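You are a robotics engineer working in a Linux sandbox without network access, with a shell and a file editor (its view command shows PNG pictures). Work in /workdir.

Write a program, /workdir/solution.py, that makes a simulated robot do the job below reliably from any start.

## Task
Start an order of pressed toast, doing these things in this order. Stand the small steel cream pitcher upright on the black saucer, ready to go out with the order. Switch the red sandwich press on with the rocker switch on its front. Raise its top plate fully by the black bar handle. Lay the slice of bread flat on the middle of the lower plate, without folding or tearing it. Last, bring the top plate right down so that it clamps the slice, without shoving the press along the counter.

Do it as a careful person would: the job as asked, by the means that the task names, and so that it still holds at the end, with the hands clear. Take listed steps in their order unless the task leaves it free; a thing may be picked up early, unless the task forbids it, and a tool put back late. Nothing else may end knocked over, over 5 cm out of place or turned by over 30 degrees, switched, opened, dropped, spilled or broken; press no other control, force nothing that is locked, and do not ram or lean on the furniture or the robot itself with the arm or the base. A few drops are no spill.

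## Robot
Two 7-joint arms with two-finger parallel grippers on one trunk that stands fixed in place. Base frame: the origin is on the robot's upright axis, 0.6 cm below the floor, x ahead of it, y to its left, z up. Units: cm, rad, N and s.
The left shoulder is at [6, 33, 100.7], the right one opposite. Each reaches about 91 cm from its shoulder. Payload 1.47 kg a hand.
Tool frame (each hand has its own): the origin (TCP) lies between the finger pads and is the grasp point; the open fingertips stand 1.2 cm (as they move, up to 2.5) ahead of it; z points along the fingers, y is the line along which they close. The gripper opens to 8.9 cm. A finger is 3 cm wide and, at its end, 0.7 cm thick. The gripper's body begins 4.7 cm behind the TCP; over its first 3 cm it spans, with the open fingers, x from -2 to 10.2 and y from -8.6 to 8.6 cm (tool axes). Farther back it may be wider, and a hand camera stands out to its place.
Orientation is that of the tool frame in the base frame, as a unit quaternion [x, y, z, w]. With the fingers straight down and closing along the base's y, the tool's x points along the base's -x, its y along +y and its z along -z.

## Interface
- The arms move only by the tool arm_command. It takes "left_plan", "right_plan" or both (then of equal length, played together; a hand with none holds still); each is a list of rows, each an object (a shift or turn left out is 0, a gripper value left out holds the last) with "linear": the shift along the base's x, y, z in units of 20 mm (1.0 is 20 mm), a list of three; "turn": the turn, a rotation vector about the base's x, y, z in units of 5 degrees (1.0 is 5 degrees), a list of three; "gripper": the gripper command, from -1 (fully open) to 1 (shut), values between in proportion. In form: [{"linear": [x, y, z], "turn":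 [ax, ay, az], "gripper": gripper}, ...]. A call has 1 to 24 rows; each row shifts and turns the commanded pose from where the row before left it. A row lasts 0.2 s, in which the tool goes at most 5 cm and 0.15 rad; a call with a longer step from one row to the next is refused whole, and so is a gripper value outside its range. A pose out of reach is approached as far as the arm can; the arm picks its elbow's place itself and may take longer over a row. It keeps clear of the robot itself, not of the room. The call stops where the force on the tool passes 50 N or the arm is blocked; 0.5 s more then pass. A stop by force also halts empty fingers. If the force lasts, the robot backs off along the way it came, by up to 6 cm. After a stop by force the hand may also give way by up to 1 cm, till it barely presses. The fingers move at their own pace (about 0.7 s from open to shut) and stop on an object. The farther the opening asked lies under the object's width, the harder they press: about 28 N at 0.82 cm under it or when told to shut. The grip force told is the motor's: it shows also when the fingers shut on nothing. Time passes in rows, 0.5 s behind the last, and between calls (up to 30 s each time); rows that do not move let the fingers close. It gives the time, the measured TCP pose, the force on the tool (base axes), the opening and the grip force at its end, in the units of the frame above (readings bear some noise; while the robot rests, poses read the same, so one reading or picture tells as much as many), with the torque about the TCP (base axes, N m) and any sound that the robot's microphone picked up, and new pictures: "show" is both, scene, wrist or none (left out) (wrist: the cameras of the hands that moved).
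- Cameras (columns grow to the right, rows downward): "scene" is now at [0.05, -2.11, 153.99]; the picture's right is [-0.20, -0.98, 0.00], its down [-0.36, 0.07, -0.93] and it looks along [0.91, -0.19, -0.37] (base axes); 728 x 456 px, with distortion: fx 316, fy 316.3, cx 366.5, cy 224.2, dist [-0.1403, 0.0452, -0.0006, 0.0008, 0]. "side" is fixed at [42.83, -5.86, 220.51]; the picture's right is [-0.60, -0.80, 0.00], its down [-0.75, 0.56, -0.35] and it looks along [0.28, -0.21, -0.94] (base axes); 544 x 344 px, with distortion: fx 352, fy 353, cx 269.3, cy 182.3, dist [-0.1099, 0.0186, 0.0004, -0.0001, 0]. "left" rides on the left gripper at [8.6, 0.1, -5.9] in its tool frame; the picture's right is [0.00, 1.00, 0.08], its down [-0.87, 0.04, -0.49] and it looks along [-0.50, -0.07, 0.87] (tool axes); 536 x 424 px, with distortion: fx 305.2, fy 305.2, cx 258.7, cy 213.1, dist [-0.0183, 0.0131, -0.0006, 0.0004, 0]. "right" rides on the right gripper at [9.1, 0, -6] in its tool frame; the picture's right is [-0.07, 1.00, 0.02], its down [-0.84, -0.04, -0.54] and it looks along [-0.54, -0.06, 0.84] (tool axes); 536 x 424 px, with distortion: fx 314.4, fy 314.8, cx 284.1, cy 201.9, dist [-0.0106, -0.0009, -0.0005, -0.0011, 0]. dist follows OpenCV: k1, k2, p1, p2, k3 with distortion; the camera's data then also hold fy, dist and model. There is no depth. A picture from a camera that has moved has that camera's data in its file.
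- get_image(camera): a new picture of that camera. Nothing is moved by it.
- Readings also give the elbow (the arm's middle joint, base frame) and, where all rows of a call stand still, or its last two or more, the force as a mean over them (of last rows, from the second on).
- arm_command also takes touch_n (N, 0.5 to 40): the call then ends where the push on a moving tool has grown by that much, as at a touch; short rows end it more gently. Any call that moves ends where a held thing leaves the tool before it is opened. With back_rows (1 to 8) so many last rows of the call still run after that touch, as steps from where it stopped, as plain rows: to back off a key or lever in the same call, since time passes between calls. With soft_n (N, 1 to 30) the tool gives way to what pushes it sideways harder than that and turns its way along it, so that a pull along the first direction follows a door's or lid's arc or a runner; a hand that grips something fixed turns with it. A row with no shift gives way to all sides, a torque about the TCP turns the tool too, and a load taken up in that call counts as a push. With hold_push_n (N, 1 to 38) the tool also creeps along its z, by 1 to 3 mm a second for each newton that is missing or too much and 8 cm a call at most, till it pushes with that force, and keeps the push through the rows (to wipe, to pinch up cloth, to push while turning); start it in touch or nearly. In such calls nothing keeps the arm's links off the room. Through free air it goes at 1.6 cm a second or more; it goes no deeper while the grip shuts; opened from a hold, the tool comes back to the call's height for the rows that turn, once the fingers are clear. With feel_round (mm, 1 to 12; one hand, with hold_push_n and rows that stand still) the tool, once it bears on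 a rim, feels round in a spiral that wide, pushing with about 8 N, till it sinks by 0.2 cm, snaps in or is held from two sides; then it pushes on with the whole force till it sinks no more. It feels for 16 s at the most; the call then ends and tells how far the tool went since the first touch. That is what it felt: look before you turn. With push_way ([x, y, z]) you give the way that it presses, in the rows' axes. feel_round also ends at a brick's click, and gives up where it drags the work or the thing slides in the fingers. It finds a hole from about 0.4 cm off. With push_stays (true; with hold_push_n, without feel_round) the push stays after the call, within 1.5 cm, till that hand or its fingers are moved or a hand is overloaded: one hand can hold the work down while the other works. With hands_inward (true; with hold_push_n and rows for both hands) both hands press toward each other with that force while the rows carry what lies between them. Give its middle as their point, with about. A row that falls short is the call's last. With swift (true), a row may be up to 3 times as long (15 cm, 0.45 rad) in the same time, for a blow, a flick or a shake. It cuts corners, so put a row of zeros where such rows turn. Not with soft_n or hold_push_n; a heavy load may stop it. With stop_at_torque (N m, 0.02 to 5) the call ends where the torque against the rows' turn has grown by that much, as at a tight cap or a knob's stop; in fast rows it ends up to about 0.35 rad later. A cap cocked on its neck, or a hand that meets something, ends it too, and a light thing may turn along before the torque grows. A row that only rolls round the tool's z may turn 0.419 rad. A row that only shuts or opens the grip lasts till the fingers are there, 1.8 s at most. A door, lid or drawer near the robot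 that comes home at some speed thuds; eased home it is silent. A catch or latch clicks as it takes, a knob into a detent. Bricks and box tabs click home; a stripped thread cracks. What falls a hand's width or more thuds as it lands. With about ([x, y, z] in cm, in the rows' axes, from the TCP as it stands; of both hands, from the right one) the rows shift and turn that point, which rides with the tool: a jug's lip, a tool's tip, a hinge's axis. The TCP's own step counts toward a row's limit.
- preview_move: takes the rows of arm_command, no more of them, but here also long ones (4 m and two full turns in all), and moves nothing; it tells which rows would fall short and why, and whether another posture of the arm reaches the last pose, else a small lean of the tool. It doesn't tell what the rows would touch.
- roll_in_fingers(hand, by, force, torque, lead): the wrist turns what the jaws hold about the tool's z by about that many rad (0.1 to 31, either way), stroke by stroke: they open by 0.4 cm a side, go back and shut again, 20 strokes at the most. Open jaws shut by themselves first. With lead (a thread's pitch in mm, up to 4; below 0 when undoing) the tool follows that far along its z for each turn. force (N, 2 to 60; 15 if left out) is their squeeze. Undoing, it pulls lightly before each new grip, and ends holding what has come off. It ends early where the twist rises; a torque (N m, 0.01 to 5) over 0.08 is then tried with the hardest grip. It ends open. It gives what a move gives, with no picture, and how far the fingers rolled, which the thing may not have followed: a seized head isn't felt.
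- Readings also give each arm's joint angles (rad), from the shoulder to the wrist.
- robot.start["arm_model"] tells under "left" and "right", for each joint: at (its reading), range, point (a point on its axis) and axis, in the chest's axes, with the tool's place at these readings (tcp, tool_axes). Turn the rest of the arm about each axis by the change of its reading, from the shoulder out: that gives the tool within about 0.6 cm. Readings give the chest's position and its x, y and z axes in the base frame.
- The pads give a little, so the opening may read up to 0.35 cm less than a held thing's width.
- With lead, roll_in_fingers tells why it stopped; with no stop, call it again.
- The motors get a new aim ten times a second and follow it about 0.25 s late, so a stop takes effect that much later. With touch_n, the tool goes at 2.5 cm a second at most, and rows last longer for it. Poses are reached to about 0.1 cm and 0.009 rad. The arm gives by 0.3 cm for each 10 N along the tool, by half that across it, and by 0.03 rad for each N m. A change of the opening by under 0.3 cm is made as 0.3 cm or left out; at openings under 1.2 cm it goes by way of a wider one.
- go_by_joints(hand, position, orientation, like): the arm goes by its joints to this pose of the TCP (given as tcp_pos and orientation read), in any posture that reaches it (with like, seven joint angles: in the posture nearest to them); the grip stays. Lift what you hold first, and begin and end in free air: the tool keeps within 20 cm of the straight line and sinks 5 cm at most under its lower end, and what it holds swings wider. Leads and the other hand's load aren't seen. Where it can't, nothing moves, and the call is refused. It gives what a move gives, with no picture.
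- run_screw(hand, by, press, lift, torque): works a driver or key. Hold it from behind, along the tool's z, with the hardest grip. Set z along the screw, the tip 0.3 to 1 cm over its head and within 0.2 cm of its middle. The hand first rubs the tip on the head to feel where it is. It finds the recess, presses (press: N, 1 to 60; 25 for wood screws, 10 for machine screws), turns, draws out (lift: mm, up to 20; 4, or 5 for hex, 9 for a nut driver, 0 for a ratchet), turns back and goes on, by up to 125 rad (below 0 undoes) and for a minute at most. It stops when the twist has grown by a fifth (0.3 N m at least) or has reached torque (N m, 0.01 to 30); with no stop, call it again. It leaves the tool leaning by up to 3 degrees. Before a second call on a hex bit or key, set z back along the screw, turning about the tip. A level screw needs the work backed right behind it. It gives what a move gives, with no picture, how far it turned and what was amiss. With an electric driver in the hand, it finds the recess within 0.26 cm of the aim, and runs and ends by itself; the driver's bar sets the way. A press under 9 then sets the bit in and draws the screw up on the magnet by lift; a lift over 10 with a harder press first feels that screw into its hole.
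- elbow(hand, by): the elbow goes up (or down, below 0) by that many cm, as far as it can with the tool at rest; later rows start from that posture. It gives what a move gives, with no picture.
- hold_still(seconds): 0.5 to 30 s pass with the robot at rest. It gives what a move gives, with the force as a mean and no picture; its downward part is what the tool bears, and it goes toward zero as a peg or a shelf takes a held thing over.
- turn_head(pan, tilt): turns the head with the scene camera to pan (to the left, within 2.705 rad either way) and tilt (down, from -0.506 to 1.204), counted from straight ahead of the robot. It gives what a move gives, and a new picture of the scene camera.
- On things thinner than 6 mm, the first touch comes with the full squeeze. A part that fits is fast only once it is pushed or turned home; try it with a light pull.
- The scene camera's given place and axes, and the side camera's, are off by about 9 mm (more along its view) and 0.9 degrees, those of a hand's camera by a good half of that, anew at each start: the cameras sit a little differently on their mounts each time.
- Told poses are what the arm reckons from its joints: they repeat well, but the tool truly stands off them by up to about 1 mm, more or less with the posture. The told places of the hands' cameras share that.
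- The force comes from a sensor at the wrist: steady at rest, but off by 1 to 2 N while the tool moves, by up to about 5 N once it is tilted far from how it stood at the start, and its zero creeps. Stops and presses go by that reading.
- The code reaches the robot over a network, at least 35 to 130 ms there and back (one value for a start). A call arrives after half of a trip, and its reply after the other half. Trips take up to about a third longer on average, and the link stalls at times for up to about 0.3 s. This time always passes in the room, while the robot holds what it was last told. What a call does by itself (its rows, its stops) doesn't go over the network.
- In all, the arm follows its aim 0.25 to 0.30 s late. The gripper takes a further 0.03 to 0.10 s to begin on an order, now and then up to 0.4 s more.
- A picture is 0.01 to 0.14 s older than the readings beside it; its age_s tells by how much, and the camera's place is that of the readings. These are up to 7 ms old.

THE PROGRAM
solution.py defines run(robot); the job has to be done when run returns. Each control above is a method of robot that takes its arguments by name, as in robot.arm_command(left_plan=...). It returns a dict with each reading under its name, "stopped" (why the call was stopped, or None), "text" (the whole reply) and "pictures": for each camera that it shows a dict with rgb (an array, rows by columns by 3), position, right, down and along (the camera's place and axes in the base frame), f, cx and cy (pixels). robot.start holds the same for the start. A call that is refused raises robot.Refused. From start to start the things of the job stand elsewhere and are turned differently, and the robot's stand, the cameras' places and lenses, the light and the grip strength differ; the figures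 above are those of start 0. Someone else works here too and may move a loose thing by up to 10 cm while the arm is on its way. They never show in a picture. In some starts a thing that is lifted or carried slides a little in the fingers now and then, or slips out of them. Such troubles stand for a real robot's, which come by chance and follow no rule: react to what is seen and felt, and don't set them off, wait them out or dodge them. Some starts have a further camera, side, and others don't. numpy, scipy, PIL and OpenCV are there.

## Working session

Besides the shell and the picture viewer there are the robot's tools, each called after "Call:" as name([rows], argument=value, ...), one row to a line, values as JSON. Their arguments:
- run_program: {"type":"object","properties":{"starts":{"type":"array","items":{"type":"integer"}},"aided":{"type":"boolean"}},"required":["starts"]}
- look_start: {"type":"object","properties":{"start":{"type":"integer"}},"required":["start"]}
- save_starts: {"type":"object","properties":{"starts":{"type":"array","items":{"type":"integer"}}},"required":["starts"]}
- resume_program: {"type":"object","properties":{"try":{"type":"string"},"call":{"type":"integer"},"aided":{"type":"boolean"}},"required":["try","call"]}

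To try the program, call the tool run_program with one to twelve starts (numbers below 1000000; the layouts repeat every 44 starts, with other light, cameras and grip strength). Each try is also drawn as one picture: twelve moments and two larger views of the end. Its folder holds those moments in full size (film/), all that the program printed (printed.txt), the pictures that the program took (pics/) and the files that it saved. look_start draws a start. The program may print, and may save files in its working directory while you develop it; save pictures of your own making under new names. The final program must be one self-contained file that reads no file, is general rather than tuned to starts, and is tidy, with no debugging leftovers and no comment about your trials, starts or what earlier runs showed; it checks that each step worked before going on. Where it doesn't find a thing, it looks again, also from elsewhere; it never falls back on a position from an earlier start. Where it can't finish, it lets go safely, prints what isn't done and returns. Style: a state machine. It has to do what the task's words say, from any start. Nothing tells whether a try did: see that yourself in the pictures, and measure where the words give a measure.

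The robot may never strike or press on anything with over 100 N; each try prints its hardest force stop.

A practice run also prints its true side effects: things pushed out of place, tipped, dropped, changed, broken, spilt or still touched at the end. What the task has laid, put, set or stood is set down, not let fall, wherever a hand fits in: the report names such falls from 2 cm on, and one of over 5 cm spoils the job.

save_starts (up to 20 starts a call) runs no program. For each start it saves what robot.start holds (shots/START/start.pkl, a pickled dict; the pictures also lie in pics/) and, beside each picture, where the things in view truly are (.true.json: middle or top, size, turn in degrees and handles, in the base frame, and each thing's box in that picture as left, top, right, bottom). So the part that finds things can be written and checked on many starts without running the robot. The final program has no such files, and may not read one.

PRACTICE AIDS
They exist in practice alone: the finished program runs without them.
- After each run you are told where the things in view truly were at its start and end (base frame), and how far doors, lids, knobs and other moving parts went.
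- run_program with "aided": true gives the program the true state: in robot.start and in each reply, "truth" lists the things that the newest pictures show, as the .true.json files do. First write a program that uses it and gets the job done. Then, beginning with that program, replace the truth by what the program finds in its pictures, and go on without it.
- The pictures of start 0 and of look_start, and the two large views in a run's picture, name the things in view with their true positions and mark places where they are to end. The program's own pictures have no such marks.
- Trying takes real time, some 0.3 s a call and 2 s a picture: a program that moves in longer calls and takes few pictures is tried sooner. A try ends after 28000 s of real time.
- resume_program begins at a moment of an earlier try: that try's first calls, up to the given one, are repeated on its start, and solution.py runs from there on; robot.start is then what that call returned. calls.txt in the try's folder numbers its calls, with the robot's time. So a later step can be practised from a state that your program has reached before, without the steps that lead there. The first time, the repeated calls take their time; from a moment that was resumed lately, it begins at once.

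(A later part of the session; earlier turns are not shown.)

```bash
cd /workdir; cat > show.py <<'E'
import pickle, json, glob, numpy as np, cv2
ims=[]
for s in range(20):
    d=pickle.load(open(f'shots/{s}/start.pkl','rb'))
    if s==0:
        for k,v in d.items():
            if k!='pictures': print(k, v)
        print({k:(v if k!='rgb' else v.shape) for k,v in d['pictures']['scene'].items()})
    im=d['pictures']['scene']['rgb'][:,:,::-1].copy()
    cv2.putText(im,str(s),(10,30),0,1,(0,255,255),2)
    ims.append(cv2.resize(im,(728,456)))
    print('---',s,list(d['pictures']),d['pictures']['scene']['rgb'].shape,d['pictures']['right']['rgb'].shape,d['left_tcp_pos'],d['right_tcp_pos'],d.get('head pan, tilt'))
    try:
        t=json.load(open(f'shots/{s}/pics/000_scene.true.json'))
        for x in t['things']:
            x.pop('box',None); print('  ',{k:v for k,v in x.items() if k not in('moves','tilt')})
    except Exception as e: print(e)
for k in range(0,20,4):
    cv2.imwrite(f'pics/m{k}.png',np.vstack([np.hstack(ims[k:k+2]),np.hstack(ims[k+2:k+4])]))
E
python3 show.py
```

```text
stopped None
text t: 0.0
left_tcp_pos: [32.68, 32.93, 122.95]
left_orientation: [0.001, 1.0, 0.0, 0.0]
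left_wrist_force: [0.0, 0.0, 0.0]
left_wrist_torque: [0.0, 0.0, 0.0]
left_opening: 8.87
left_grip_force: 0.0
left_joint angles: [1.187, -0.749, -0.532, 1.723, -0.401, 2.059, -2.56]
left_elbow: [2.21, 49.38, 125.29]
right_tcp_pos: [32.68, -33.01, 122.94]
right_orientation: [0.0, 1.0, -0.001, 0.0]
right_wrist_force: [0.0, 0.0, 0.0]
right_wrist_torque: [0.0, 0.0, 0.0]
right_opening: 8.87
right_grip_force: 0.1
right_joint angles: [-1.162, -0.74, 0.527, 1.724, 0.391, 2.053, 2.574]
right_elbow: [1.89, -16.89, 125.4]
chest position: [0.01, 0.0, 100.7]
chest axes: [[1.0, 0.0, 0.0], [0.0, 1.0, 0.0], [0.0, 0.0, 1.0]]
head pan, tilt: [-0.202, 0.382]
t 0.0
left_tcp_pos [32.68, 32.93, 122.95]
left_orientation [0.001, 1.0, 0.0, 0.0]
left_wrist_force [0.0, 0.0, 0.0]
left_wrist_torque [0.0, 0.0, 0.0]
left_opening 8.87
left_grip_force 0.0
left_joint angles [1.187, -0.749, -0.532, 1.723, -0.401, 2.059, -2.56]
left_elbow [2.21, 49.38, 125.29]
right_tcp_pos [32.68, -33.01, 122.94]
right_orientation [0.0, 1.0, -0.001, 0.0]
right_wrist_force [0.0, 0.0, 0.0]
right_wrist_torque [0.0, 0.0, 0.0]
right_opening 8.87
right_grip_force 0.1
right_joint angles [-1.162, -0.74, 0.527, 1.724, 0.391, 2.053, 2.574]
right_elbow [1.89, -16.89, 125.4]
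chest position [0.01, 0.0, 100.7]
chest axes [[1.0, 0.0, 0.0], [0.0, 1.0, 0.0], [0.0, 0.0, 1.0]]
head pan, tilt [-0.202, 0.382]
arm_model {'left': {'at': [1.1863, -0.74822, -0.5318, 1.72194, -0.40055, 2.05914, -2.5604], 'range': [[-3.05433, 3.05433], [-2.02458, 2.05949], [-3.05433, 3.05433], [-0.05236, 3.15905], [-3.05433, 3.05433], [-1.65806, 3.10669], [-3.05433, 3.05433]], 'point': [[6.0, 33.0, 0.0], [6.0, 33.0, 0.0], [-1.48, 51.48, 21.47], [2.24, 49.4, 24.55], [26.36, 37.13, 46.93], [26.36, 37.13, 46.93], [32.7, 32.94, 37.23]], 'axis': [[0.0, 0.0, -1.0], [0.927, 0.375, 0.0], [0.2552, -0.6307, -0.7329], [0.6597, 0.6677, -0.345], [-0.7373, 0.4859, -0.4693], [0.5506, 0.8348, -0.0007], [0.0002, 0.0007, 1.0]], 'slides': [False, False, False, False, False, False, False], 'tcp': [32.7, 32.93, 22.25], 'tool_axes': [[-1.0, 0.0019, 0.0002], [0.0019, 1.0, -0.0007], [-0.0002, -0.0007, -1.0]]}, 'right': {'at': [-1.16187, -0.74002, 0.52657, 1.72351, 0.39113, 2.05321, 2.57436], 'range': [[-3.05433, 3.05433], [-2.02458, 2.05949], [-3.05433, 3.05433], [-0.05236, 3.15905], [-3.05433, 3.05433], [-1.65806, 3.10669], [-3.05433, 3.05433]], 'point': [[6.0, -33.0, 0.0], [6.0, -33.0, 0.0], [-1.85, -14.87, 21.64], [1.9, -16.9, 24.7], [26.29, -28.91, 46.93], [26.29, -28.91, 46.93], [32.69, -33.0, 37.23]], 'axis': [[0.0, 0.0, 1.0], [0.9176, 0.3976, 0.0], [-0.2681, 0.6187, 0.7385], [0.6458, 0.6842, -0.3388], [0.7474, -0.4757, 0.4638], [0.5374, 0.8433, -0.0012], [-0.0007, -0.0009, -1.0]], 'slides': [False, False, False, False, False, False, False], 'tcp': [32.68, -33.01, 22.25], 'tool_axes': [[-1.0, 0.0001, 0.0007], [0.0001, 1.0, -0.0009], [-0.0007, -0.0009, -1.0]]}}
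{'position': array([ 5.0000e-02, -2.1100e+00,  1.5399e+02]), 'right': array([-0.2014, -0.9795,  0.    ]), 'down': array([-0.3646,  0.075 , -0.9281]), 'along': array([ 0.9091, -0.1869, -0.3723]), 'f': 316.0, 'cx': 366.5, 'cy': 224.2, 'fy': 316.3, 'dist': array([-0.1403,  0.0452, -0.0006,  0.0008,  0.    ]), 'model': 'radial', 'age_s': 0.099, 'rgb': (456, 728, 3)}
--- 0 ['scene', 'right', 'left', 'side'] (456, 728, 3) (424, 536, 3) [32.68, 32.93, 122.95] [32.68, -33.01, 122.94] [-0.202, 0.382]
   {'name': 'cream pitcher', 'centre': [82.3, -12.5, 96.5], 'size': [10.7, 7.6, 9.0], 'yaw': 81.0, 'foot_top_z': [92.0, 101.0], 'handles': [[83.0, -7.7, 97.2]]}
   {'name': 'saucer', 'centre': [68.0, 5.8, 93.1], 'size': [14.4, 14.4, 2.1], 'yaw': -33.0, 'foot_top_z': [92.0, 94.2]}
   {'name': 'sandwich press switch', 'centre': [62.8, -49.0, 94.8], 'handles': [[62.6, -49.0, 94.1]], 'axis': [-0.01, -1.0, 0.0], 'pivot': [63.0, -49.0, 94.8], 'now': -7.0, 'shut_open': [-7.0, 7.0]}
   {'name': 'sandwich press plate', 'centre': [74.3, -38.0, 101.3], 'handles': [[58.2, -37.9, 100.6]], 'axis': [0.01, 1.0, 0.0], 'pivot': [88.3, -38.1, 99.2], 'now': -0.0, 'shut_open': [0.0, 100.0]}
   {'name': 'slice of bread', 'centre': [68.5, -13.2, 92.7], 'corners': [[63.0, -17.2, 92.7], [73.2, -18.2, 93.1], [74.2, -9.3, 93.0], [64.7, -7.6, 93.0]], 'top_z': 93.3}
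   {'name': 'batter cup', 'centre': [68.0, 24.6, 97.5], 'size': [12.8, 9.4, 11.0], 'yaw': -96.0, 'foot_top_z': [92.0, 103.1], 'handles': [[67.3, 18.9, 98.3]]}
--- 1 ['scene', 'right', 'left', 'side'] (456, 728, 3) (424, 536, 3) [32.68, 32.95, 122.93] [32.69, -32.99, 122.93] [0.154, 0.71]
[Errno 2] No such file or directory: 'shots/1/pics/000_scene.true.json'
--- 2 ['scene', 'right', 'left', 'side'] (456, 728, 3) (424, 536, 3) [43.37, 32.96, 123.0] [32.67, -32.97, 122.97] [-0.002, 0.688]
   {'name': 'cream pitcher', 'centre': [79.6, 12.6, 96.0], 'size': [10.7, 7.6, 9.0], 'yaw': 88.0, 'foot_top_z': [91.5, 100.5], 'handles': [[79.8, 17.4, 96.6]]}
   {'name': 'saucer', 'centre': [60.3, 28.4, 92.6], 'size': [14.4, 14.4, 2.1], 'yaw': -153.0, 'foot_top_z': [91.5, 93.6]}
   {'name': 'sandwich press switch', 'centre': [55.6, -18.6, 94.3], 'handles': [[55.4, -18.5, 93.6]], 'axis': [-0.37, -0.93, 0.0], 'pivot': [55.8, -18.6, 94.2], 'now': -7.0, 'shut_open': [-7.0, 7.0]}
   {'name': 'sandwich press plate', 'centre': [70.3, -12.6, 100.8], 'handles': [[55.4, -6.7, 100.0]], 'axis': [0.37, 0.93, 0.0], 'pivot': [83.3, -17.8, 98.6], 'now': -0.0, 'shut_open': [0.0, 100.0]}
   {'name': 'slice of bread', 'centre': [67.3, 12.7, 92.1], 'corners': [[62.7, 17.6, 92.4], [62.5, 7.8, 92.1], [72.8, 8.5, 92.6], [72.3, 17.4, 92.5]], 'top_z': 92.8}
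   {'name': 'bowl', 'centre': [55.4, -42.3, 93.9], 'size': [15.0, 15.0, 4.7], 'yaw': -151.0, 'foot_top_z': [91.5, 96.2]}
   {'name': 'batter cup', 'centre': [67.8, 48.7, 97.0], 'size': [12.8, 9.4, 11.0], 'yaw': -99.0, 'foot_top_z': [91.5, 102.5], 'handles': [[66.8, 43.0, 97.7]]}
--- 3 ['scene', 'right', 'left', 'side'] (456, 728, 3) (424, 536, 3) [32.7, 33.01, 122.97] [32.71, -33.0, 122.94] [-0.003, 0.641]
   {'name': 'cream pitcher', 'centre': [73.7, 6.5, 95.8], 'size': [10.7, 7.6, 9.0], 'yaw': 91.0, 'foot_top_z': [91.3, 100.3], 'handles': [[73.7, 11.4, 96.5]]}
   {'name': 'saucer', 'centre': [57.2, 27.3, 92.4], 'size': [14.4, 14.4, 2.1], 'yaw': 5.0, 'foot_top_z': [91.3, 93.5]}
   {'name': 'sandwich press plate', 'centre': [65.4, -20.5, 100.6], 'handles': [[50.2, -25.6, 99.8]], 'axis': [-0.31, 0.95, 0.0], 'pivot': [78.8, -16.1, 98.4], 'now': -0.0, 'shut_open': [0.0, 100.0]}
   {'name': 'slice of bread', 'centre': [57.6, 4.3, 92.0], 'corners': [[50.8, 5.3, 92.4], [55.5, -2.2, 92.3], [64.2, 2.9, 92.0], [59.4, 10.9, 92.0]], 'top_z': 92.6}
   {'name': 'sugar pourer', 'centre': [33.2, -70.7, 142.2], 'size': [8.0, 8.0, 12.5], 'yaw': -171.0, 'foot_top_z': [135.9, 148.4]}
   {'name': 'batter cup', 'centre': [61.9, 44.2, 96.8], 'size': [12.8, 9.4, 11.0], 'yaw': -165.0, 'foot_top_z': [91.3, 102.3], 'handles': [[56.3, 42.7, 97.6]]}
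   {'name': 'sugar pourer', 'centre': [42.1, -70.5, 142.2], 'size': [8.0, 8.0, 12.5], 'yaw': -152.0, 'foot_top_z': [135.9, 148.4]}
   {'name': 'sugar pourer', 'centre': [24.7, -71.1, 142.2], 'size': [8.0, 8.0, 12.5], 'yaw': 147.0, 'foot_top_z': [135.9, 148.4]}
   {'name': 'bowl', 'centre': [57.0, -53.5, 93.7], 'size': [15.0, 15.0, 4.7], 'yaw': -154.0, 'foot_top_z': [91.3, 96.1]}
--- 4 ['scene', 'right', 'left', 'side'] (456, 728, 3) (424, 536, 3) [32.68, 33.05, 122.97] [19.45, -25.5, 140.04] [-0.543, 0.541]
   {'name': 'cream pitcher', 'centre': [67.2, -42.7, 96.3], 'size': [10.7, 7.6, 9.0], 'yaw': 65.0, 'foot_top_z': [91.8, 100.8], 'handles': [[69.2, -38.3, 96.9]]}
   {'name': 'saucer', 'centre': [67.8, -17.3, 92.8], 'size': [14.4, 14.4, 2.1], 'yaw': 124.0, 'foot_top_z': [91.8, 93.9]}
   {'name': 'sandwich press switch', 'centre': [29.1, -60.3, 94.5], 'handles': [[28.9, -60.2, 93.9]], 'axis': [-0.46, -0.89, 0.0], 'pivot': [29.2, -60.4, 94.5], 'now': -7.0, 'shut_open': [-7.0, 7.0]}
   {'name': 'sandwich press plate', 'centre': [44.3, -55.9, 101.1], 'handles': [[30.1, -48.4, 100.3]], 'axis': [0.46, 0.89, 0.0], 'pivot': [56.8, -62.4, 98.9], 'now': -0.0, 'shut_open': [0.0, 100.0]}
   {'name': 'slice of bread', 'centre': [53.7, -33.5, 92.4], 'corners': [[53.2, -26.7, 92.7], [46.9, -34.2, 92.4], [55.2, -40.2, 92.9], [60.5, -33.0, 92.8]], 'top_z': 93.0}
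--- 5 ['scene', 'right', 'left', 'side'] (456, 728, 3) (424, 536, 3) [32.7, 33.04, 123.03] [18.66, -26.0, 139.18] [-0.433, 0.644]
   {'name': 'cream pitcher', 'centre': [67.7, -39.3, 95.4], 'size': [10.7, 7.6, 9.0], 'yaw': 65.0, 'foot_top_z': [90.9, 99.9], 'handles': [[69.8, -35.0, 96.1]]}
   {'name': 'saucer', 'centre': [71.9, -14.1, 92.0], 'size': [14.4, 14.4, 2.1], 'yaw': -139.0, 'foot_top_z': [90.9, 93.1]}
   {'name': 'sandwich press plate', 'centre': [45.5, -54.1, 100.2], 'handles': [[32.3, -44.9, 99.4]], 'axis': [0.57, 0.82, 0.0], 'pivot': [57.0, -62.2, 98.0], 'now': -0.0, 'shut_open': [0.0, 100.0]}
   {'name': 'slice of bread', 'centre': [53.7, -26.0, 91.6], 'corners': [[46.9, -26.9, 92.0], [53.5, -32.9, 91.9], [60.5, -26.2, 91.9], [53.6, -19.2, 91.6]], 'top_z': 92.2}
--- 6 ['scene', 'right', 'left', 'side'] (456, 728, 3) (424, 536, 3) [43.4, 33.06, 122.93] [32.72, -32.98, 122.95] [0.047, 0.641]
   {'name': 'cream pitcher', 'centre': [57.0, 18.0, 95.2], 'size': [10.7, 7.6, 9.0], 'yaw': 91.0, 'foot_top_z': [90.7, 99.7], 'handles': [[57.0, 22.9, 95.8]]}
   {'name': 'saucer', 'centre': [45.0, 35.7, 91.8], 'size': [14.4, 14.4, 2.1], 'yaw': -95.0, 'foot_top_z': [90.7, 92.8]}
   {'name': 'sandwich press switch', 'centre': [42.3, -20.5, 93.7], 'handles': [[42.0, -20.6, 93.0]], 'axis': [0.1, -0.99, 0.01], 'pivot': [42.4, -20.5, 93.6], 'now': -7.0, 'shut_open': [-7.0, 7.0]}
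   {'name': 'sandwich press plate', 'centre': [52.5, -8.4, 100.1], 'handles': [[36.5, -10.0, 99.3]], 'axis': [-0.1, 0.99, -0.01], 'pivot': [66.5, -7.0, 97.9], 'now': -0.0, 'shut_open': [0.0, 100.0]}
   {'name': 'slice of bread', 'centre': [39.3, 16.9, 91.4], 'corners': [[33.8, 21.0, 91.4], [35.8, 10.9, 91.8], [44.6, 12.6, 91.7], [43.0, 22.5, 91.4]], 'top_z': 92.0}
   {'name': 'sugar pourer', 'centre': [29.1, -55.3, 140.9], 'size': [7.1, 7.1, 11.1], 'yaw': -150.0, 'foot_top_z': [135.3, 146.4]}
   {'name': 'sugar pourer', 'centre': [20.2, -55.8, 140.9], 'size': [7.1, 7.1, 11.1], 'yaw': -169.0, 'foot_top_z': [135.3, 146.4]}
   {'name': 'grape bin lid', 'centre': [24.2, -63.5, 117.2], 'handles': [[23.7, -56.6, 117.3]], 'axis': [1.0, 0.07, 0.0], 'pivot': [24.8, -70.9, 117.3], 'now': -0.0, 'shut_open': [0.0, 85.0]}
   {'name': 'oat ring knob', 'centre': [64.8, -30.7, 117.2], 'handles': [[63.6, -30.8, 117.2]], 'axis': [1.0, 0.07, 0.0], 'pivot': [66.3, -30.6, 117.2], 'now': 0.0, 'shut_open': [0.0, 300.0]}
   {'name': 'soup kettle lid', 'centre': [75.8, 29.2, 123.2], 'size': [33.0, 32.4, 6.3], 'yaw': -54.0, 'foot_top_z': [120.0, 126.3], 'handles': [[75.8, 29.2, 125.5]]}
   {'name': 'sugar pourer lid', 'centre': [29.1, -55.2, 147.0], 'handles': [[27.3, -52.2, 147.2]], 'axis': [0.87, 0.5, 0.0], 'pivot': [30.8, -58.1, 147.0], 'now': -0.0, 'shut_open': [0.0, 100.0]}
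   {'name': 'bowl', 'centre': [49.4, -38.1, 93.1], 'size': [15.0, 15.0, 4.7], 'yaw': -138.0, 'foot_top_z': [90.7, 95.4]}
   {'name': 'soup kettle heat dial', 'centre': [61.7, 18.9, 95.9], 'handles': [[61.8, 19.0, 95.9]], 'axis': [-0.81, -0.59, 0.0], 'pivot': [62.5, 19.5, 95.9], 'now': 210.0, 'shut_open': [210.0, 0.0]}
   {'name': 'sugar pourer', 'centre': [11.7, -56.5, 140.9], 'size': [7.1, 7.1, 11.1], 'yaw': 149.0, 'foot_top_z': [135.3, 146.4]}
   {'name': 'berry bin lid', 'centre': [13.0, -64.3, 117.2], 'handles': [[12.5, -57.4, 117.3]], 'axis': [1.0, 0.07, 0.0], 'pivot': [13.6, -71.7, 117.3], 'now': -0.0, 'shut_open': [0.0, 85.0]}
   {'name': 'corn flake knob', 'centre': [66.2, -50.7, 117.2], 'handles': [[65.0, -50.8, 117.2]], 'axis': [1.0, 0.07, 0.0], 'pivot': [67.8, -50.6, 117.2], 'now': 0.0, 'shut_open': [0.0, 300.0]}
--- 7 ['scene', 'right', 'left', 'side'] (456, 728, 3) (424, 536, 3) [32.75, 32.95, 122.92] [32.67, -33.07, 122.91] [0.007, 0.581]
   {'name': 'cream pitcher', 'centre': [73.3, 15.1, 96.7], 'size': [10.7, 7.6, 9.0], 'yaw': 74.0, 'foot_top_z': [92.2, 101.2], 'handles': [[74.6, 19.8, 97.4]]}
   {'name': 'saucer', 'centre': [56.0, 35.9, 93.3], 'size': [14.4, 14.4, 2.1], 'yaw': -176.0, 'foot_top_z': [92.2, 94.4]}
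   {'name': 'sandwich press switch', 'centre': [52.4, -24.0, 95.0], 'handles': [[52.2, -24.1, 94.3]], 'axis': [0.19, -0.98, 0.0], 'pivot': [52.5, -24.0, 95.0], 'now': -7.0, 'shut_open': [-7.0, 7.0]}
   {'name': 'sandwich press plate', 'centre': [61.5, -11.1, 101.5], 'handles': [[45.8, -14.1, 100.8]], 'axis': [-0.19, 0.98, 0.0], 'pivot': [75.4, -8.5, 99.4], 'now': -0.0, 'shut_open': [0.0, 100.0]}
   {'name': 'slice of bread', 'centre': [52.8, 16.7, 92.9], 'corners': [[48.0, 21.4, 93.2], [48.2, 11.7, 92.9], [58.4, 12.6, 93.3], [57.6, 21.5, 93.3]], 'top_z': 93.5}
   {'name': 'sugar pourer', 'centre': [32.9, -55.8, 142.9], 'size': [7.8, 7.8, 12.2], 'yaw': -159.0, 'foot_top_z': [136.8, 149.0]}
   {'name': 'sugar pourer', 'centre': [24.0, -54.8, 142.9], 'size': [7.8, 7.8, 12.2], 'yaw': -178.0, 'foot_top_z': [136.8, 149.0]}
   {'name': 'grape bin lid', 'centre': [26.7, -63.3, 120.8], 'handles': [[27.3, -56.6, 122.7]], 'axis': [1.0, -0.09, 0.0], 'pivot': [26.1, -70.4, 118.8], 'now': 15.6, 'shut_open': [0.0, 85.0]}
   {'name': 'grape jelly portion', 'centre': [26.9, -61.6, 112.2], 'size': [3.9, 2.8, 1.4], 'yaw': -2.0, 'foot_top_z': [111.4, 112.9]}
   {'name': 'berry jam portion', 'centre': [17.9, -60.5, 112.2], 'size': [3.9, 2.8, 1.4], 'yaw': 149.0, 'foot_top_z': [111.5, 112.9]}
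   {'name': 'sugar pourer', 'centre': [15.5, -54.1, 142.9], 'size': [7.8, 7.8, 12.2], 'yaw': 140.0, 'foot_top_z': [136.8, 149.0]}
   {'name': 'berry bin lid', 'centre': [15.5, -62.2, 120.3], 'handles': [[16.1, -55.4, 121.7]], 'axis': [1.0, -0.09, 0.0], 'pivot': [14.9, -69.4, 118.8], 'now': 11.6, 'shut_open': [0.0, 85.0]}
   {'name': 'bowl', 'centre': [52.9, -42.4, 94.6], 'size': [15.0, 15.0, 4.7], 'yaw': 104.0, 'foot_top_z': [92.2, 97.0]}
   {'name': 'sugar pourer', 'centre': [6.4, -53.3, 142.9], 'size': [7.8, 7.8, 12.2], 'yaw': 169.0, 'foot_top_z': [136.8, 149.0]}
   {'name': 'oat ring knob', 'centre': [72.0, -37.2, 118.8], 'handles': [[70.8, -37.1, 118.8]], 'axis': [1.0, -0.09, 0.0], 'pivot': [73.6, -37.4, 118.8], 'now': 0.0, 'shut_open': [0.0, 300.0]}
   {'name': 'orange bin lid', 'centre': [4.4, -61.0, 118.8], 'handles': [[5.0, -54.1, 118.8]], 'axis': [1.0, -0.09, 0.0], 'pivot': [3.7, -68.4, 118.8], 'now': -0.0, 'shut_open': [0.0, 85.0]}
--- 8 ['scene', 'right', 'left', 'side'] (456, 728, 3) (424, 536, 3) [32.69, 33.01, 122.84] [17.45, -26.89, 140.39] [-0.538, 0.62]
   {'name': 'cream pitcher', 'centre': [67.6, -44.4, 96.6], 'size': [10.7, 7.6, 9.0], 'yaw': 58.0, 'foot_top_z': [92.1, 101.1], 'handles': [[70.2, -40.3, 97.3]]}
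   {'name': 'saucer', 'centre': [71.8, -19.0, 93.2], 'size': [14.4, 14.4, 2.1], 'yaw': 41.0, 'foot_top_z': [92.1, 94.3]}
< truncated lines 119-152 >
... 'left', 'side'] (456, 728, 3) (424, 536, 3) [32.71, 33.0, 122.92] [32.75, -32.95, 122.94] [-0.141, 0.677]
   {'name': 'cream pitcher', 'centre': [62.8, 8.3, 95.2], 'size': [10.7, 7.6, 9.0], 'yaw': 111.0, 'foot_top_z': [90.7, 99.7], 'handles': [[61.0, 12.9, 95.9]]}
   {'name': 'saucer', 'centre': [48.8, 30.1, 91.8], 'size': [14.4, 14.4, 2.1], 'yaw': -79.0, 'foot_top_z': [90.7, 92.9]}
   {'name': 'sandwich press switch', 'centre': [47.2, -29.1, 93.5], 'handles': [[47.0, -29.1, 92.8]], 'axis': [0.01, -1.0, 0.0], 'pivot': [47.4, -29.1, 93.5], 'now': -7.0, 'shut_open': [-7.0, 7.0]}
   {'name': 'sandwich press plate', 'centre': [58.6, -18.0, 100.0], 'handles': [[42.5, -18.1, 99.2]], 'axis': [-0.01, 1.0, 0.0], 'pivot': [72.6, -17.9, 97.8], 'now': -0.0, 'shut_open': [0.0, 100.0]}
   {'name': 'slice of bread', 'centre': [50.5, 7.5, 91.4], 'corners': [[44.2, 10.1, 91.8], [46.9, 1.6, 91.7], [56.3, 3.9, 91.7], [53.9, 13.4, 91.4]], 'top_z': 92.0}
   {'name': 'batter cup', 'centre': [51.1, 52.0, 96.2], 'size': [12.8, 9.4, 11.0], 'yaw': -126.0, 'foot_top_z': [90.7, 101.7], 'handles': [[47.7, 47.4, 97.0]]}
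   {'name': 'soup kettle heat dial', 'centre': [63.9, 27.4, 95.9], 'handles': [[64.1, 27.4, 95.9]], 'axis': [-0.99, 0.16, 0.0], 'pivot': [64.9, 27.2, 95.9], 'now': 210.0, 'shut_open': [210.0, 0.0]}
   {'name': 'bowl', 'centre': [60.2, -43.4, 93.1], 'size': [15.0, 15.0, 4.7], 'yaw': 136.0, 'foot_top_z': [90.7, 95.5]}
   {'name': 'sandwich press', 'centre': [60.9, -18.0, 94.1], 'size': [30.0, 26.3, 6.7], 'yaw': -90.0, 'foot_top_z': [90.7, 97.4]}
--- 13 ['scene', 'right', 'left', 'side'] (456, 728, 3) (424, 536, 3) [43.37, 33.02, 122.93] [32.69, -33.02, 122.96] [0.195, 0.586]
   {'name': 'cream pitcher', 'centre': [79.7, 12.3, 95.3], 'size': [10.7, 7.6, 9.0], 'yaw': 87.0, 'foot_top_z': [90.8, 99.8], 'handles': [[80.0, 17.1, 95.9]]}
   {'name': 'saucer', 'centre': [62.4, 34.1, 91.9], 'size': [14.4, 14.4, 2.1], 'yaw': -132.0, 'foot_top_z': [90.8, 92.9]}
   {'name': 'sandwich press switch', 'centre': [55.3, -19.8, 93.6], 'handles': [[55.1, -19.8, 92.9]], 'axis': [-0.23, -0.97, 0.0], 'pivot': [55.4, -19.8, 93.5], 'now': -7.0, 'shut_open': [-7.0, 7.0]}
   {'name': 'sandwich press plate', 'centre': [68.9, -11.7, 100.1], 'handles': [[53.3, -8.0, 99.3]], 'axis': [0.23, 0.97, 0.0], 'pivot': [82.6, -15.0, 97.9], 'now': -0.0, 'shut_open': [0.0, 100.0]}
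   {'name': 'slice of bread', 'centre': [57.4, 13.1, 91.4], 'corners': [[52.3, 17.8, 91.9], [51.9, 8.9, 91.8], [61.6, 7.8, 91.8], [62.6, 17.5, 91.4]], 'top_z': 92.1}
   {'name': 'sugar pourer', 'centre': [32.9, -60.0, 141.5], 'size': [7.8, 7.8, 12.3], 'yaw': -176.0, 'foot_top_z': [135.4, 147.7]}
   {'name': 'sugar pourer', 'centre': [24.4, -59.6, 141.5], 'size': [7.8, 7.8, 12.3], 'yaw': 142.0, 'foot_top_z': [135.4, 147.7]}
   {'name': 'sugar pourer', 'centre': [41.8, -60.6, 141.5], 'size': [7.8, 7.8, 12.3], 'yaw': -157.0, 'foot_top_z': [135.4, 147.7]}
   {'name': 'grape bin lid', 'centre': [35.9, -68.1, 117.3], 'handles': [[36.3, -61.2, 117.4]], 'axis': [1.0, -0.05, 0.0], 'pivot': [35.6, -75.6, 117.4], 'now': -0.0, 'shut_open': [0.0, 85.0]}
   {'name': 'berry bin lid', 'centre': [24.7, -67.5, 117.3], 'handles': [[25.1, -60.6, 117.4]], 'axis': [1.0, -0.05, 0.0], 'pivot': [24.3, -75.0, 117.4], 'now': -0.0, 'shut_open': [0.0, 85.0]}
   {'name': 'sugar pourer', 'centre': [15.3, -59.2, 141.5], 'size': [7.8, 7.8, 12.3], 'yaw': 171.0, 'foot_top_z': [135.4, 147.7]}
   {'name': 'orange bin lid', 'centre': [13.5, -66.9, 117.3], 'handles': [[13.9, -60.0, 117.4]], 'axis': [1.0, -0.05, 0.0], 'pivot': [13.1, -74.4, 117.4], 'now': -0.0, 'shut_open': [0.0, 85.0]}
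   {'name': 'sugar pourer', 'centre': [6.9, -58.6, 141.5], 'size': [7.8, 7.8, 12.3], 'yaw': 173.0, 'foot_top_z': [135.4, 147.7]}
   {'name': 'sugar pourer lid', 'centre': [15.3, -59.1, 148.3], 'handles': [[15.9, -55.2, 148.6]], 'axis': [0.99, -0.15, 0.0], 'pivot': [14.8, -62.7, 148.2], 'now': -0.0, 'shut_open': [0.0, 100.0]}
   {'name': 'grape jelly portion', 'centre': [35.7, -72.2, 110.7], 'size': [4.2, 3.0, 1.4], 'yaw': 180.0, 'foot_top_z': [110.0, 111.3]}
   {'name': 'bowl', 'centre': [59.0, -44.0, 93.2], 'size': [15.0, 15.0, 4.7], 'yaw': 104.0, 'foot_top_z': [90.8, 95.5]}
--- 14 ['scene', 'right', 'left', 'side'] (456, 728, 3) (424, 536, 3) [32.71, 33.05, 122.94] [32.68, -32.99, 122.91] [-0.103, 0.592]
   {'name': 'cream pitcher', 'centre': [74.2, 8.2, 96.6], 'size': [10.7, 7.6, 9.0], 'yaw': 109.0, 'foot_top_z': [92.1, 101.1], 'handles': [[72.6, 12.8, 97.2]]}
   {'name': 'saucer', 'centre': [51.5, 28.1, 93.2], 'size': [14.4, 14.4, 2.1], 'yaw': -40.0, 'foot_top_z': [92.1, 94.2]}
   {'name': 'sandwich press switch', 'centre': [56.5, -29.4, 94.9], 'handles': [[56.3, -29.4, 94.2]], 'axis': [0.09, -1.0, 0.0], 'pivot': [56.7, -29.4, 94.8], 'now': -7.0, 'shut_open': [-7.0, 7.0]}
   {'name': 'sandwich press plate', 'centre': [66.9, -17.5, 101.4], 'handles': [[50.9, -18.9, 100.6]], 'axis': [-0.09, 1.0, 0.0], 'pivot': [80.9, -16.3, 99.2], 'now': -0.0, 'shut_open': [0.0, 100.0]}
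   {'name': 'slice of bread', 'centre': [54.1, 5.7, 92.7], 'corners': [[47.2, 5.0, 93.2], [53.6, -1.2, 93.1], [60.8, 5.3, 93.0], [54.2, 12.5, 92.7]], 'top_z': 93.4}
   {'name': 'bowl', 'centre': [55.8, -44.4, 94.5], 'size': [15.0, 15.0, 4.7], 'yaw': -157.0, 'foot_top_z': [92.1, 96.8]}
   {'name': 'sugar pourer', 'centre': [35.8, -68.9, 142.7], 'size': [7.6, 7.6, 12.0], 'yaw': -168.0, 'foot_top_z': [136.7, 148.6]}
   {'name': 'sugar pourer', 'centre': [27.3, -69.7, 142.7], 'size': [7.6, 7.6, 12.0], 'yaw': 149.0, 'foot_top_z': [136.7, 148.6]}
   {'name': 'sugar pourer', 'centre': [44.7, -68.4, 142.7], 'size': [7.6, 7.6, 12.0], 'yaw': -150.0, 'foot_top_z': [136.7, 148.6]}
   {'name': 'batter cup', 'centre': [59.1, 55.1, 97.6], 'size': [12.8, 9.4, 11.0], 'yaw': 174.0, 'foot_top_z': [92.1, 103.1], 'handles': [[53.4, 55.7, 98.3]]}
   {'name': 'sugar pourer', 'centre': [18.2, -70.4, 142.7], 'size': [7.6, 7.6, 12.0], 'yaw': 179.0, 'foot_top_z': [136.7, 148.6]}
   {'name': 'grape bin lid', 'centre': [39.8, -76.6, 118.6], 'handles': [[39.3, -69.7, 118.7]], 'axis': [1.0, 0.08, 0.0], 'pivot': [40.4, -84.0, 118.7], 'now': -0.0, 'shut_open': [0.0, 85.0]}
   {'name': 'sugar pourer lid', 'centre': [35.8, -68.8, 149.2], 'handles': [[35.0, -65.1, 149.5]], 'axis': [0.98, 0.2, 0.0], 'pivot': [36.5, -72.3, 149.2], 'now': -0.0, 'shut_open': [0.0, 100.0]}
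--- 15 ['scene', 'right', 'left', 'side'] (456, 728, 3) (424, 536, 3) [32.81, 33.0, 122.96] [18.04, -26.47, 138.73] [-0.679, 0.562]
   {'name': 'cream pitcher', 'centre': [59.3, -47.7, 94.9], 'size': [10.7, 7.6, 9.0], 'yaw': 49.0, 'foot_top_z': [90.4, 99.4], 'handles': [[62.5, -44.0, 95.6]]}
   {'name': 'saucer', 'centre': [61.3, -28.9, 91.5], 'size': [14.4, 14.4, 2.1], 'yaw': -50.0, 'foot_top_z': [90.4, 92.6]}
   {'name': 'sandwich press switch', 'centre': [22.5, -63.6, 93.2], 'handles': [[22.3, -63.4, 92.5]], 'axis': [-0.55, -0.83, 0.0], 'pivot': [22.6, -63.6, 93.2], 'now': -7.0, 'shut_open': [-7.0, 7.0]}
   {'name': 'sandwich press plate', 'centre': [38.1, -60.7, 99.7], 'handles': [[24.7, -51.8, 98.9]], 'axis': [0.55, 0.83, 0.0], 'pivot': [49.8, -68.5, 97.5], 'now': -0.0, 'shut_open': [0.0, 100.0]}
   {'name': 'slice of bread', 'centre': [51.1, -39.0, 91.1], 'corners': [[49.0, -32.6, 91.4], [44.6, -41.3, 91.1], [54.1, -45.2, 91.5], [57.6, -37.0, 91.4]], 'top_z': 91.7}
--- 16 ['scene', 'right', 'left', 'side'] (456, 728, 3) (424, 536, 3) [43.36, 32.99, 122.94] [32.77, -33.02, 122.88] [0.108, 0.45]
   {'name': 'cream pitcher', 'centre': [78.1, 15.0, 96.7], 'size': [10.7, 7.6, 9.0], 'yaw': 87.0, 'foot_top_z': [92.2, 101.2], 'handles': [[78.4, 19.9, 97.3]]}
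   {'name': 'saucer', 'centre': [62.7, 33.1, 93.3], 'size': [14.4, 14.4, 2.1], 'yaw': 48.0, 'foot_top_z': [92.2, 94.3]}
   {'name': 'sandwich press switch', 'centre': [63.2, -25.0, 95.0], 'handles': [[63.0, -25.1, 94.3]], 'axis': [0.31, -0.95, 0.0], 'pivot': [63.3, -25.0, 95.0], 'now': -7.0, 'shut_open': [-7.0, 7.0]}
   {'name': 'sandwich press plate', 'centre': [70.6, -11.0, 101.5], 'handles': [[55.3, -16.0, 100.7]], 'axis': [-0.31, 0.95, 0.0], 'pivot': [83.9, -6.6, 99.3], 'now': -0.0, 'shut_open': [0.0, 100.0]}
   {'name': 'slice of bread', 'centre': [64.6, 14.5, 92.9], 'corners': [[58.8, 18.0, 93.2], [61.3, 8.6, 92.9], [71.0, 11.9, 93.3], [68.2, 20.4, 93.2]], 'top_z': 93.5}
   {'name': 'batter cup', 'centre': [57.6, 50.6, 97.7], 'size': [12.8, 9.4, 11.0], 'yaw': -80.0, 'foot_top_z': [92.2, 103.2], 'handles': [[58.6, 45.0, 98.4]]}
   {'name': 'sugar pourer', 'centre': [34.5, -64.9, 142.3], 'size': [7.0, 7.0, 10.9], 'yaw': 151.0, 'foot_top_z': [136.8, 147.7]}
   {'name': 'sugar pourer', 'centre': [43.0, -63.8, 142.3], 'size': [7.0, 7.0, 10.9], 'yaw': -166.0, 'foot_top_z': [136.8, 147.7]}
   {'name': 'sugar pourer', 'centre': [25.4, -65.9, 142.3], 'size': [7.0, 7.0, 10.9], 'yaw': -179.0, 'foot_top_z': [136.8, 147.7]}
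   {'name': 'berry jam portion', 'centre': [38.0, -70.7, 112.1], 'size': [4.5, 3.2, 1.4], 'yaw': 174.0, 'foot_top_z': [111.4, 112.8]}
   {'name': 'sugar pourer', 'centre': [51.8, -63.0, 142.3], 'size': [7.0, 7.0, 10.9], 'yaw': -148.0, 'foot_top_z': [136.8, 147.7]}
   {'name': 'berry bin lid', 'centre': [36.1, -72.6, 118.7], 'handles': [[35.3, -65.7, 118.8]], 'axis': [0.99, 0.11, 0.0], 'pivot': [37.0, -80.0, 118.8], 'now': -0.0, 'shut_open': [0.0, 85.0]}
   {'name': 'sugar pourer lid', 'centre': [34.5, -64.8, 148.3], 'handles': [[36.2, -61.7, 148.5]], 'axis': [0.88, -0.48, 0.0], 'pivot': [32.9, -67.7, 148.2], 'now': -0.0, 'shut_open': [0.0, 100.0]}
   {'name': 'grape jelly portion', 'centre': [47.1, -69.9, 112.1], 'size': [4.5, 3.2, 1.4], 'yaw': -170.0, 'foot_top_z': [111.4, 112.8]}
   {'name': 'sugar pourer lid', 'centre': [42.9, -63.7, 148.3], 'handles': [[42.1, -60.3, 148.5]], 'axis': [0.97, 0.24, 0.0], 'pivot': [43.7, -66.9, 148.2], 'now': -0.0, 'shut_open': [0.0, 100.0]}
   {'name': 'grape bin lid', 'centre': [47.3, -71.6, 120.8], 'handles': [[46.6, -65.0, 122.8]], 'axis': [0.99, 0.11, 0.0], 'pivot': [48.1, -78.7, 118.8], 'now': 16.1, 'shut_open': [0.0, 85.0]}
--- 17 ['scene', 'right', 'left', 'side'] (456, 728, 3) (424, 536, 3) [32.69, 33.05, 123.0] [32.7, -33.01, 122.93] [0.243, 0.52]
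   {'name': 'cream pitcher', 'centre': [72.8, 19.9, 96.8], 'size': [10.7, 7.6, 9.0], 'yaw': 92.0, 'foot_top_z': [92.3, 101.3], 'handles': [[72.6, 24.7, 97.4]]}
   {'name': 'saucer', 'centre': [61.0, 42.4, 93.4], 'size': [14.4, 14.4, 2.1], 'yaw': -163.0, 'foot_top_z': [92.3, 94.4]}
   {'name': 'sandwich press switch', 'centre': [50.2, -16.1, 95.1], 'handles': [[50.0, -16.1, 94.4]], 'axis': [0.05, -1.0, 0.0], 'pivot': [50.4, -16.1, 95.0], 'now': -7.0, 'shut_open': [-7.0, 7.0]}
   {'name': 'sandwich press plate', 'centre': [61.0, -4.5, 101.6], 'handles': [[45.0, -5.3, 100.8]], 'axis': [-0.05, 1.0, 0.0], 'pivot': [75.0, -3.7, 99.4], 'now': -0.0, 'shut_open': [0.0, 100.0]}
   {'name': 'slice of bread', 'centre': [59.9, 21.2, 92.9], 'corners': [[54.6, 25.5, 93.2], [55.7, 15.7, 92.9], [65.8, 17.7, 93.4], [64.2, 26.5, 93.3]], 'top_z': 93.6}
   {'name': 'sugar pourer', 'centre': [25.2, -54.6, 142.8], 'size': [7.5, 7.5, 11.8], 'yaw': -180.0, 'foot_top_z': [136.9, 148.6]}
   {'name': 'sugar pourer', 'centre': [34.0, -55.9, 142.8], 'size': [7.5, 7.5, 11.8], 'yaw': -161.0, 'foot_top_z': [136.9, 148.6]}
   {'name': 'sugar pourer', 'centre': [16.7, -53.7, 142.8], 'size': [7.5, 7.5, 11.8], 'yaw': 138.0, 'foot_top_z': [136.9, 148.6]}
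   {'name': 'berry bin lid', 'centre': [16.5, -61.6, 118.8], 'handles': [[17.3, -54.7, 118.9]], 'axis': [0.99, -0.12, 0.0], 'pivot': [15.6, -69.0, 118.9], 'now': -0.0, 'shut_open': [0.0, 85.0]}
   {'name': 'sugar pourer lid', 'centre': [25.2, -54.6, 149.2], 'handles': [[25.2, -50.8, 149.5]], 'axis': [1.0, 0.01, 0.0], 'pivot': [25.2, -58.1, 149.2], 'now': -0.0, 'shut_open': [0.0, 100.0]}
   {'name': 'sugar pourer lid', 'centre': [34.0, -55.8, 149.2], 'handles': [[32.8, -52.2, 149.5]], 'axis': [0.95, 0.33, 0.0], 'pivot': [35.2, -59.1, 149.2], 'now': -0.0, 'shut_open': [0.0, 100.0]}
   {'name': 'bowl', 'centre': [54.6, -30.8, 94.7], 'size': [15.0, 15.0, 4.7], 'yaw': 160.0, 'foot_top_z': [92.3, 97.0]}
   {'name': 'sugar pourer', 'centre': [7.7, -52.6, 142.8], 'size': [7.5, 7.5, 11.8], 'yaw': 168.0, 'foot_top_z': [136.9, 148.6]}
   {'name': 'sugar pourer', 'centre': [33.0, -65.0, 142.8], 'size': [7.5, 7.5, 11.8], 'yaw': 161.0, 'foot_top_z': [136.9, 148.6]}
   {'name': 'orange bin lid', 'centre': [5.4, -60.3, 118.8], 'handles': [[6.2, -53.4, 118.9]], 'axis': [0.99, -0.12, 0.0], 'pivot': [4.5, -67.7, 118.9], 'now': -0.0, 'shut_open': [0.0, 85.0]}
   {'name': 'oat ring knob', 'centre': [73.7, -38.5, 118.8], 'handles': [[72.5, -38.4, 118.8]], 'axis': [0.99, -0.12, 0.0], 'pivot': [75.3, -38.7, 118.8], 'now': 0.0, 'shut_open': [0.0, 300.0]}
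--- 18 ['scene', 'right', 'left', 'side'] (456, 728, 3) (424, 536, 3) [32.74, 33.06, 122.95] [18.96, -25.81, 138.79] [-0.771, 0.546]
   {'name': 'cream pitcher', 'centre': [61.8, -50.0, 95.0], 'size': [10.7, 7.6, 9.0], 'yaw': 57.0, 'foot_top_z': [90.5, 99.5], 'handles': [[64.5, -45.9, 95.6]]}
   {'name': 'saucer', 'centre': [65.3, -29.7, 91.6], 'size': [14.4, 14.4, 2.1], 'yaw': -147.0, 'foot_top_z': [90.5, 92.6]}
   {'name': 'sandwich press switch', 'centre': [21.9, -63.6, 93.3], 'handles': [[21.7, -63.5, 92.6]], 'axis': [-0.57, -0.82, 0.0], 'pivot': [22.1, -63.7, 93.2], 'now': -7.0, 'shut_open': [-7.0, 7.0]}
   {'name': 'sandwich press plate', 'centre': [37.6, -61.0, 99.8], 'handles': [[24.3, -51.9, 99.0]], 'axis': [0.57, 0.82, 0.0], 'pivot': [49.1, -68.9, 97.6], 'now': -0.0, 'shut_open': [0.0, 100.0]}
   {'name': 'slice of bread', 'centre': [52.6, -41.9, 91.1], 'corners': [[46.3, -39.3, 91.1], [50.6, -48.6, 91.6], [58.8, -44.9, 91.5], [55.4, -35.8, 91.4]], 'top_z': 91.8}
--- 19 ['scene', 'right', 'left', 'side'] (456, 728, 3) (424, 536, 3) [32.7, 33.01, 122.97] [32.71, -32.99, 122.92] [0.291, 0.66]
   {'name': 'cream pitcher', 'centre': [64.9, 39.5, 96.9], 'size': [10.7, 7.6, 9.0], 'yaw': 112.0, 'foot_top_z': [92.4, 101.4], 'handles': [[63.1, 44.0, 97.5]]}
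   {'name': 'saucer', 'centre': [40.0, 39.8, 93.5], 'size': [14.4, 14.4, 2.1], 'yaw': -58.0, 'foot_top_z': [92.4, 94.5]}
   {'name': 'sandwich press switch', 'centre': [75.1, 1.3, 95.2], 'handles': [[74.9, 1.2, 94.5]], 'axis': [0.72, -0.7, 0.0], 'pivot': [75.2, 1.4, 95.1], 'now': -7.0, 'shut_open': [-7.0, 7.0]}
   {'name': 'sandwich press plate', 'centre': [75.1, 17.2, 101.7], 'handles': [[64.0, 5.6, 100.9]], 'axis': [-0.72, 0.7, 0.0], 'pivot': [84.9, 27.3, 99.5], 'now': -0.0, 'shut_open': [0.0, 100.0]}
   {'name': 'slice of bread', 'centre': [51.8, 28.6, 93.0], 'corners': [[50.2, 22.0, 93.0], [58.7, 27.8, 93.5], [53.8, 35.2, 93.4], [45.3, 30.5, 93.4]], 'top_z': 93.7}
   {'name': 'batter cup', 'centre': [35.6, 66.0, 97.9], 'size': [12.8, 9.4, 11.0], 'yaw': -54.0, 'foot_top_z': [92.4, 103.4], 'handles': [[38.9, 61.4, 98.6]]}
```

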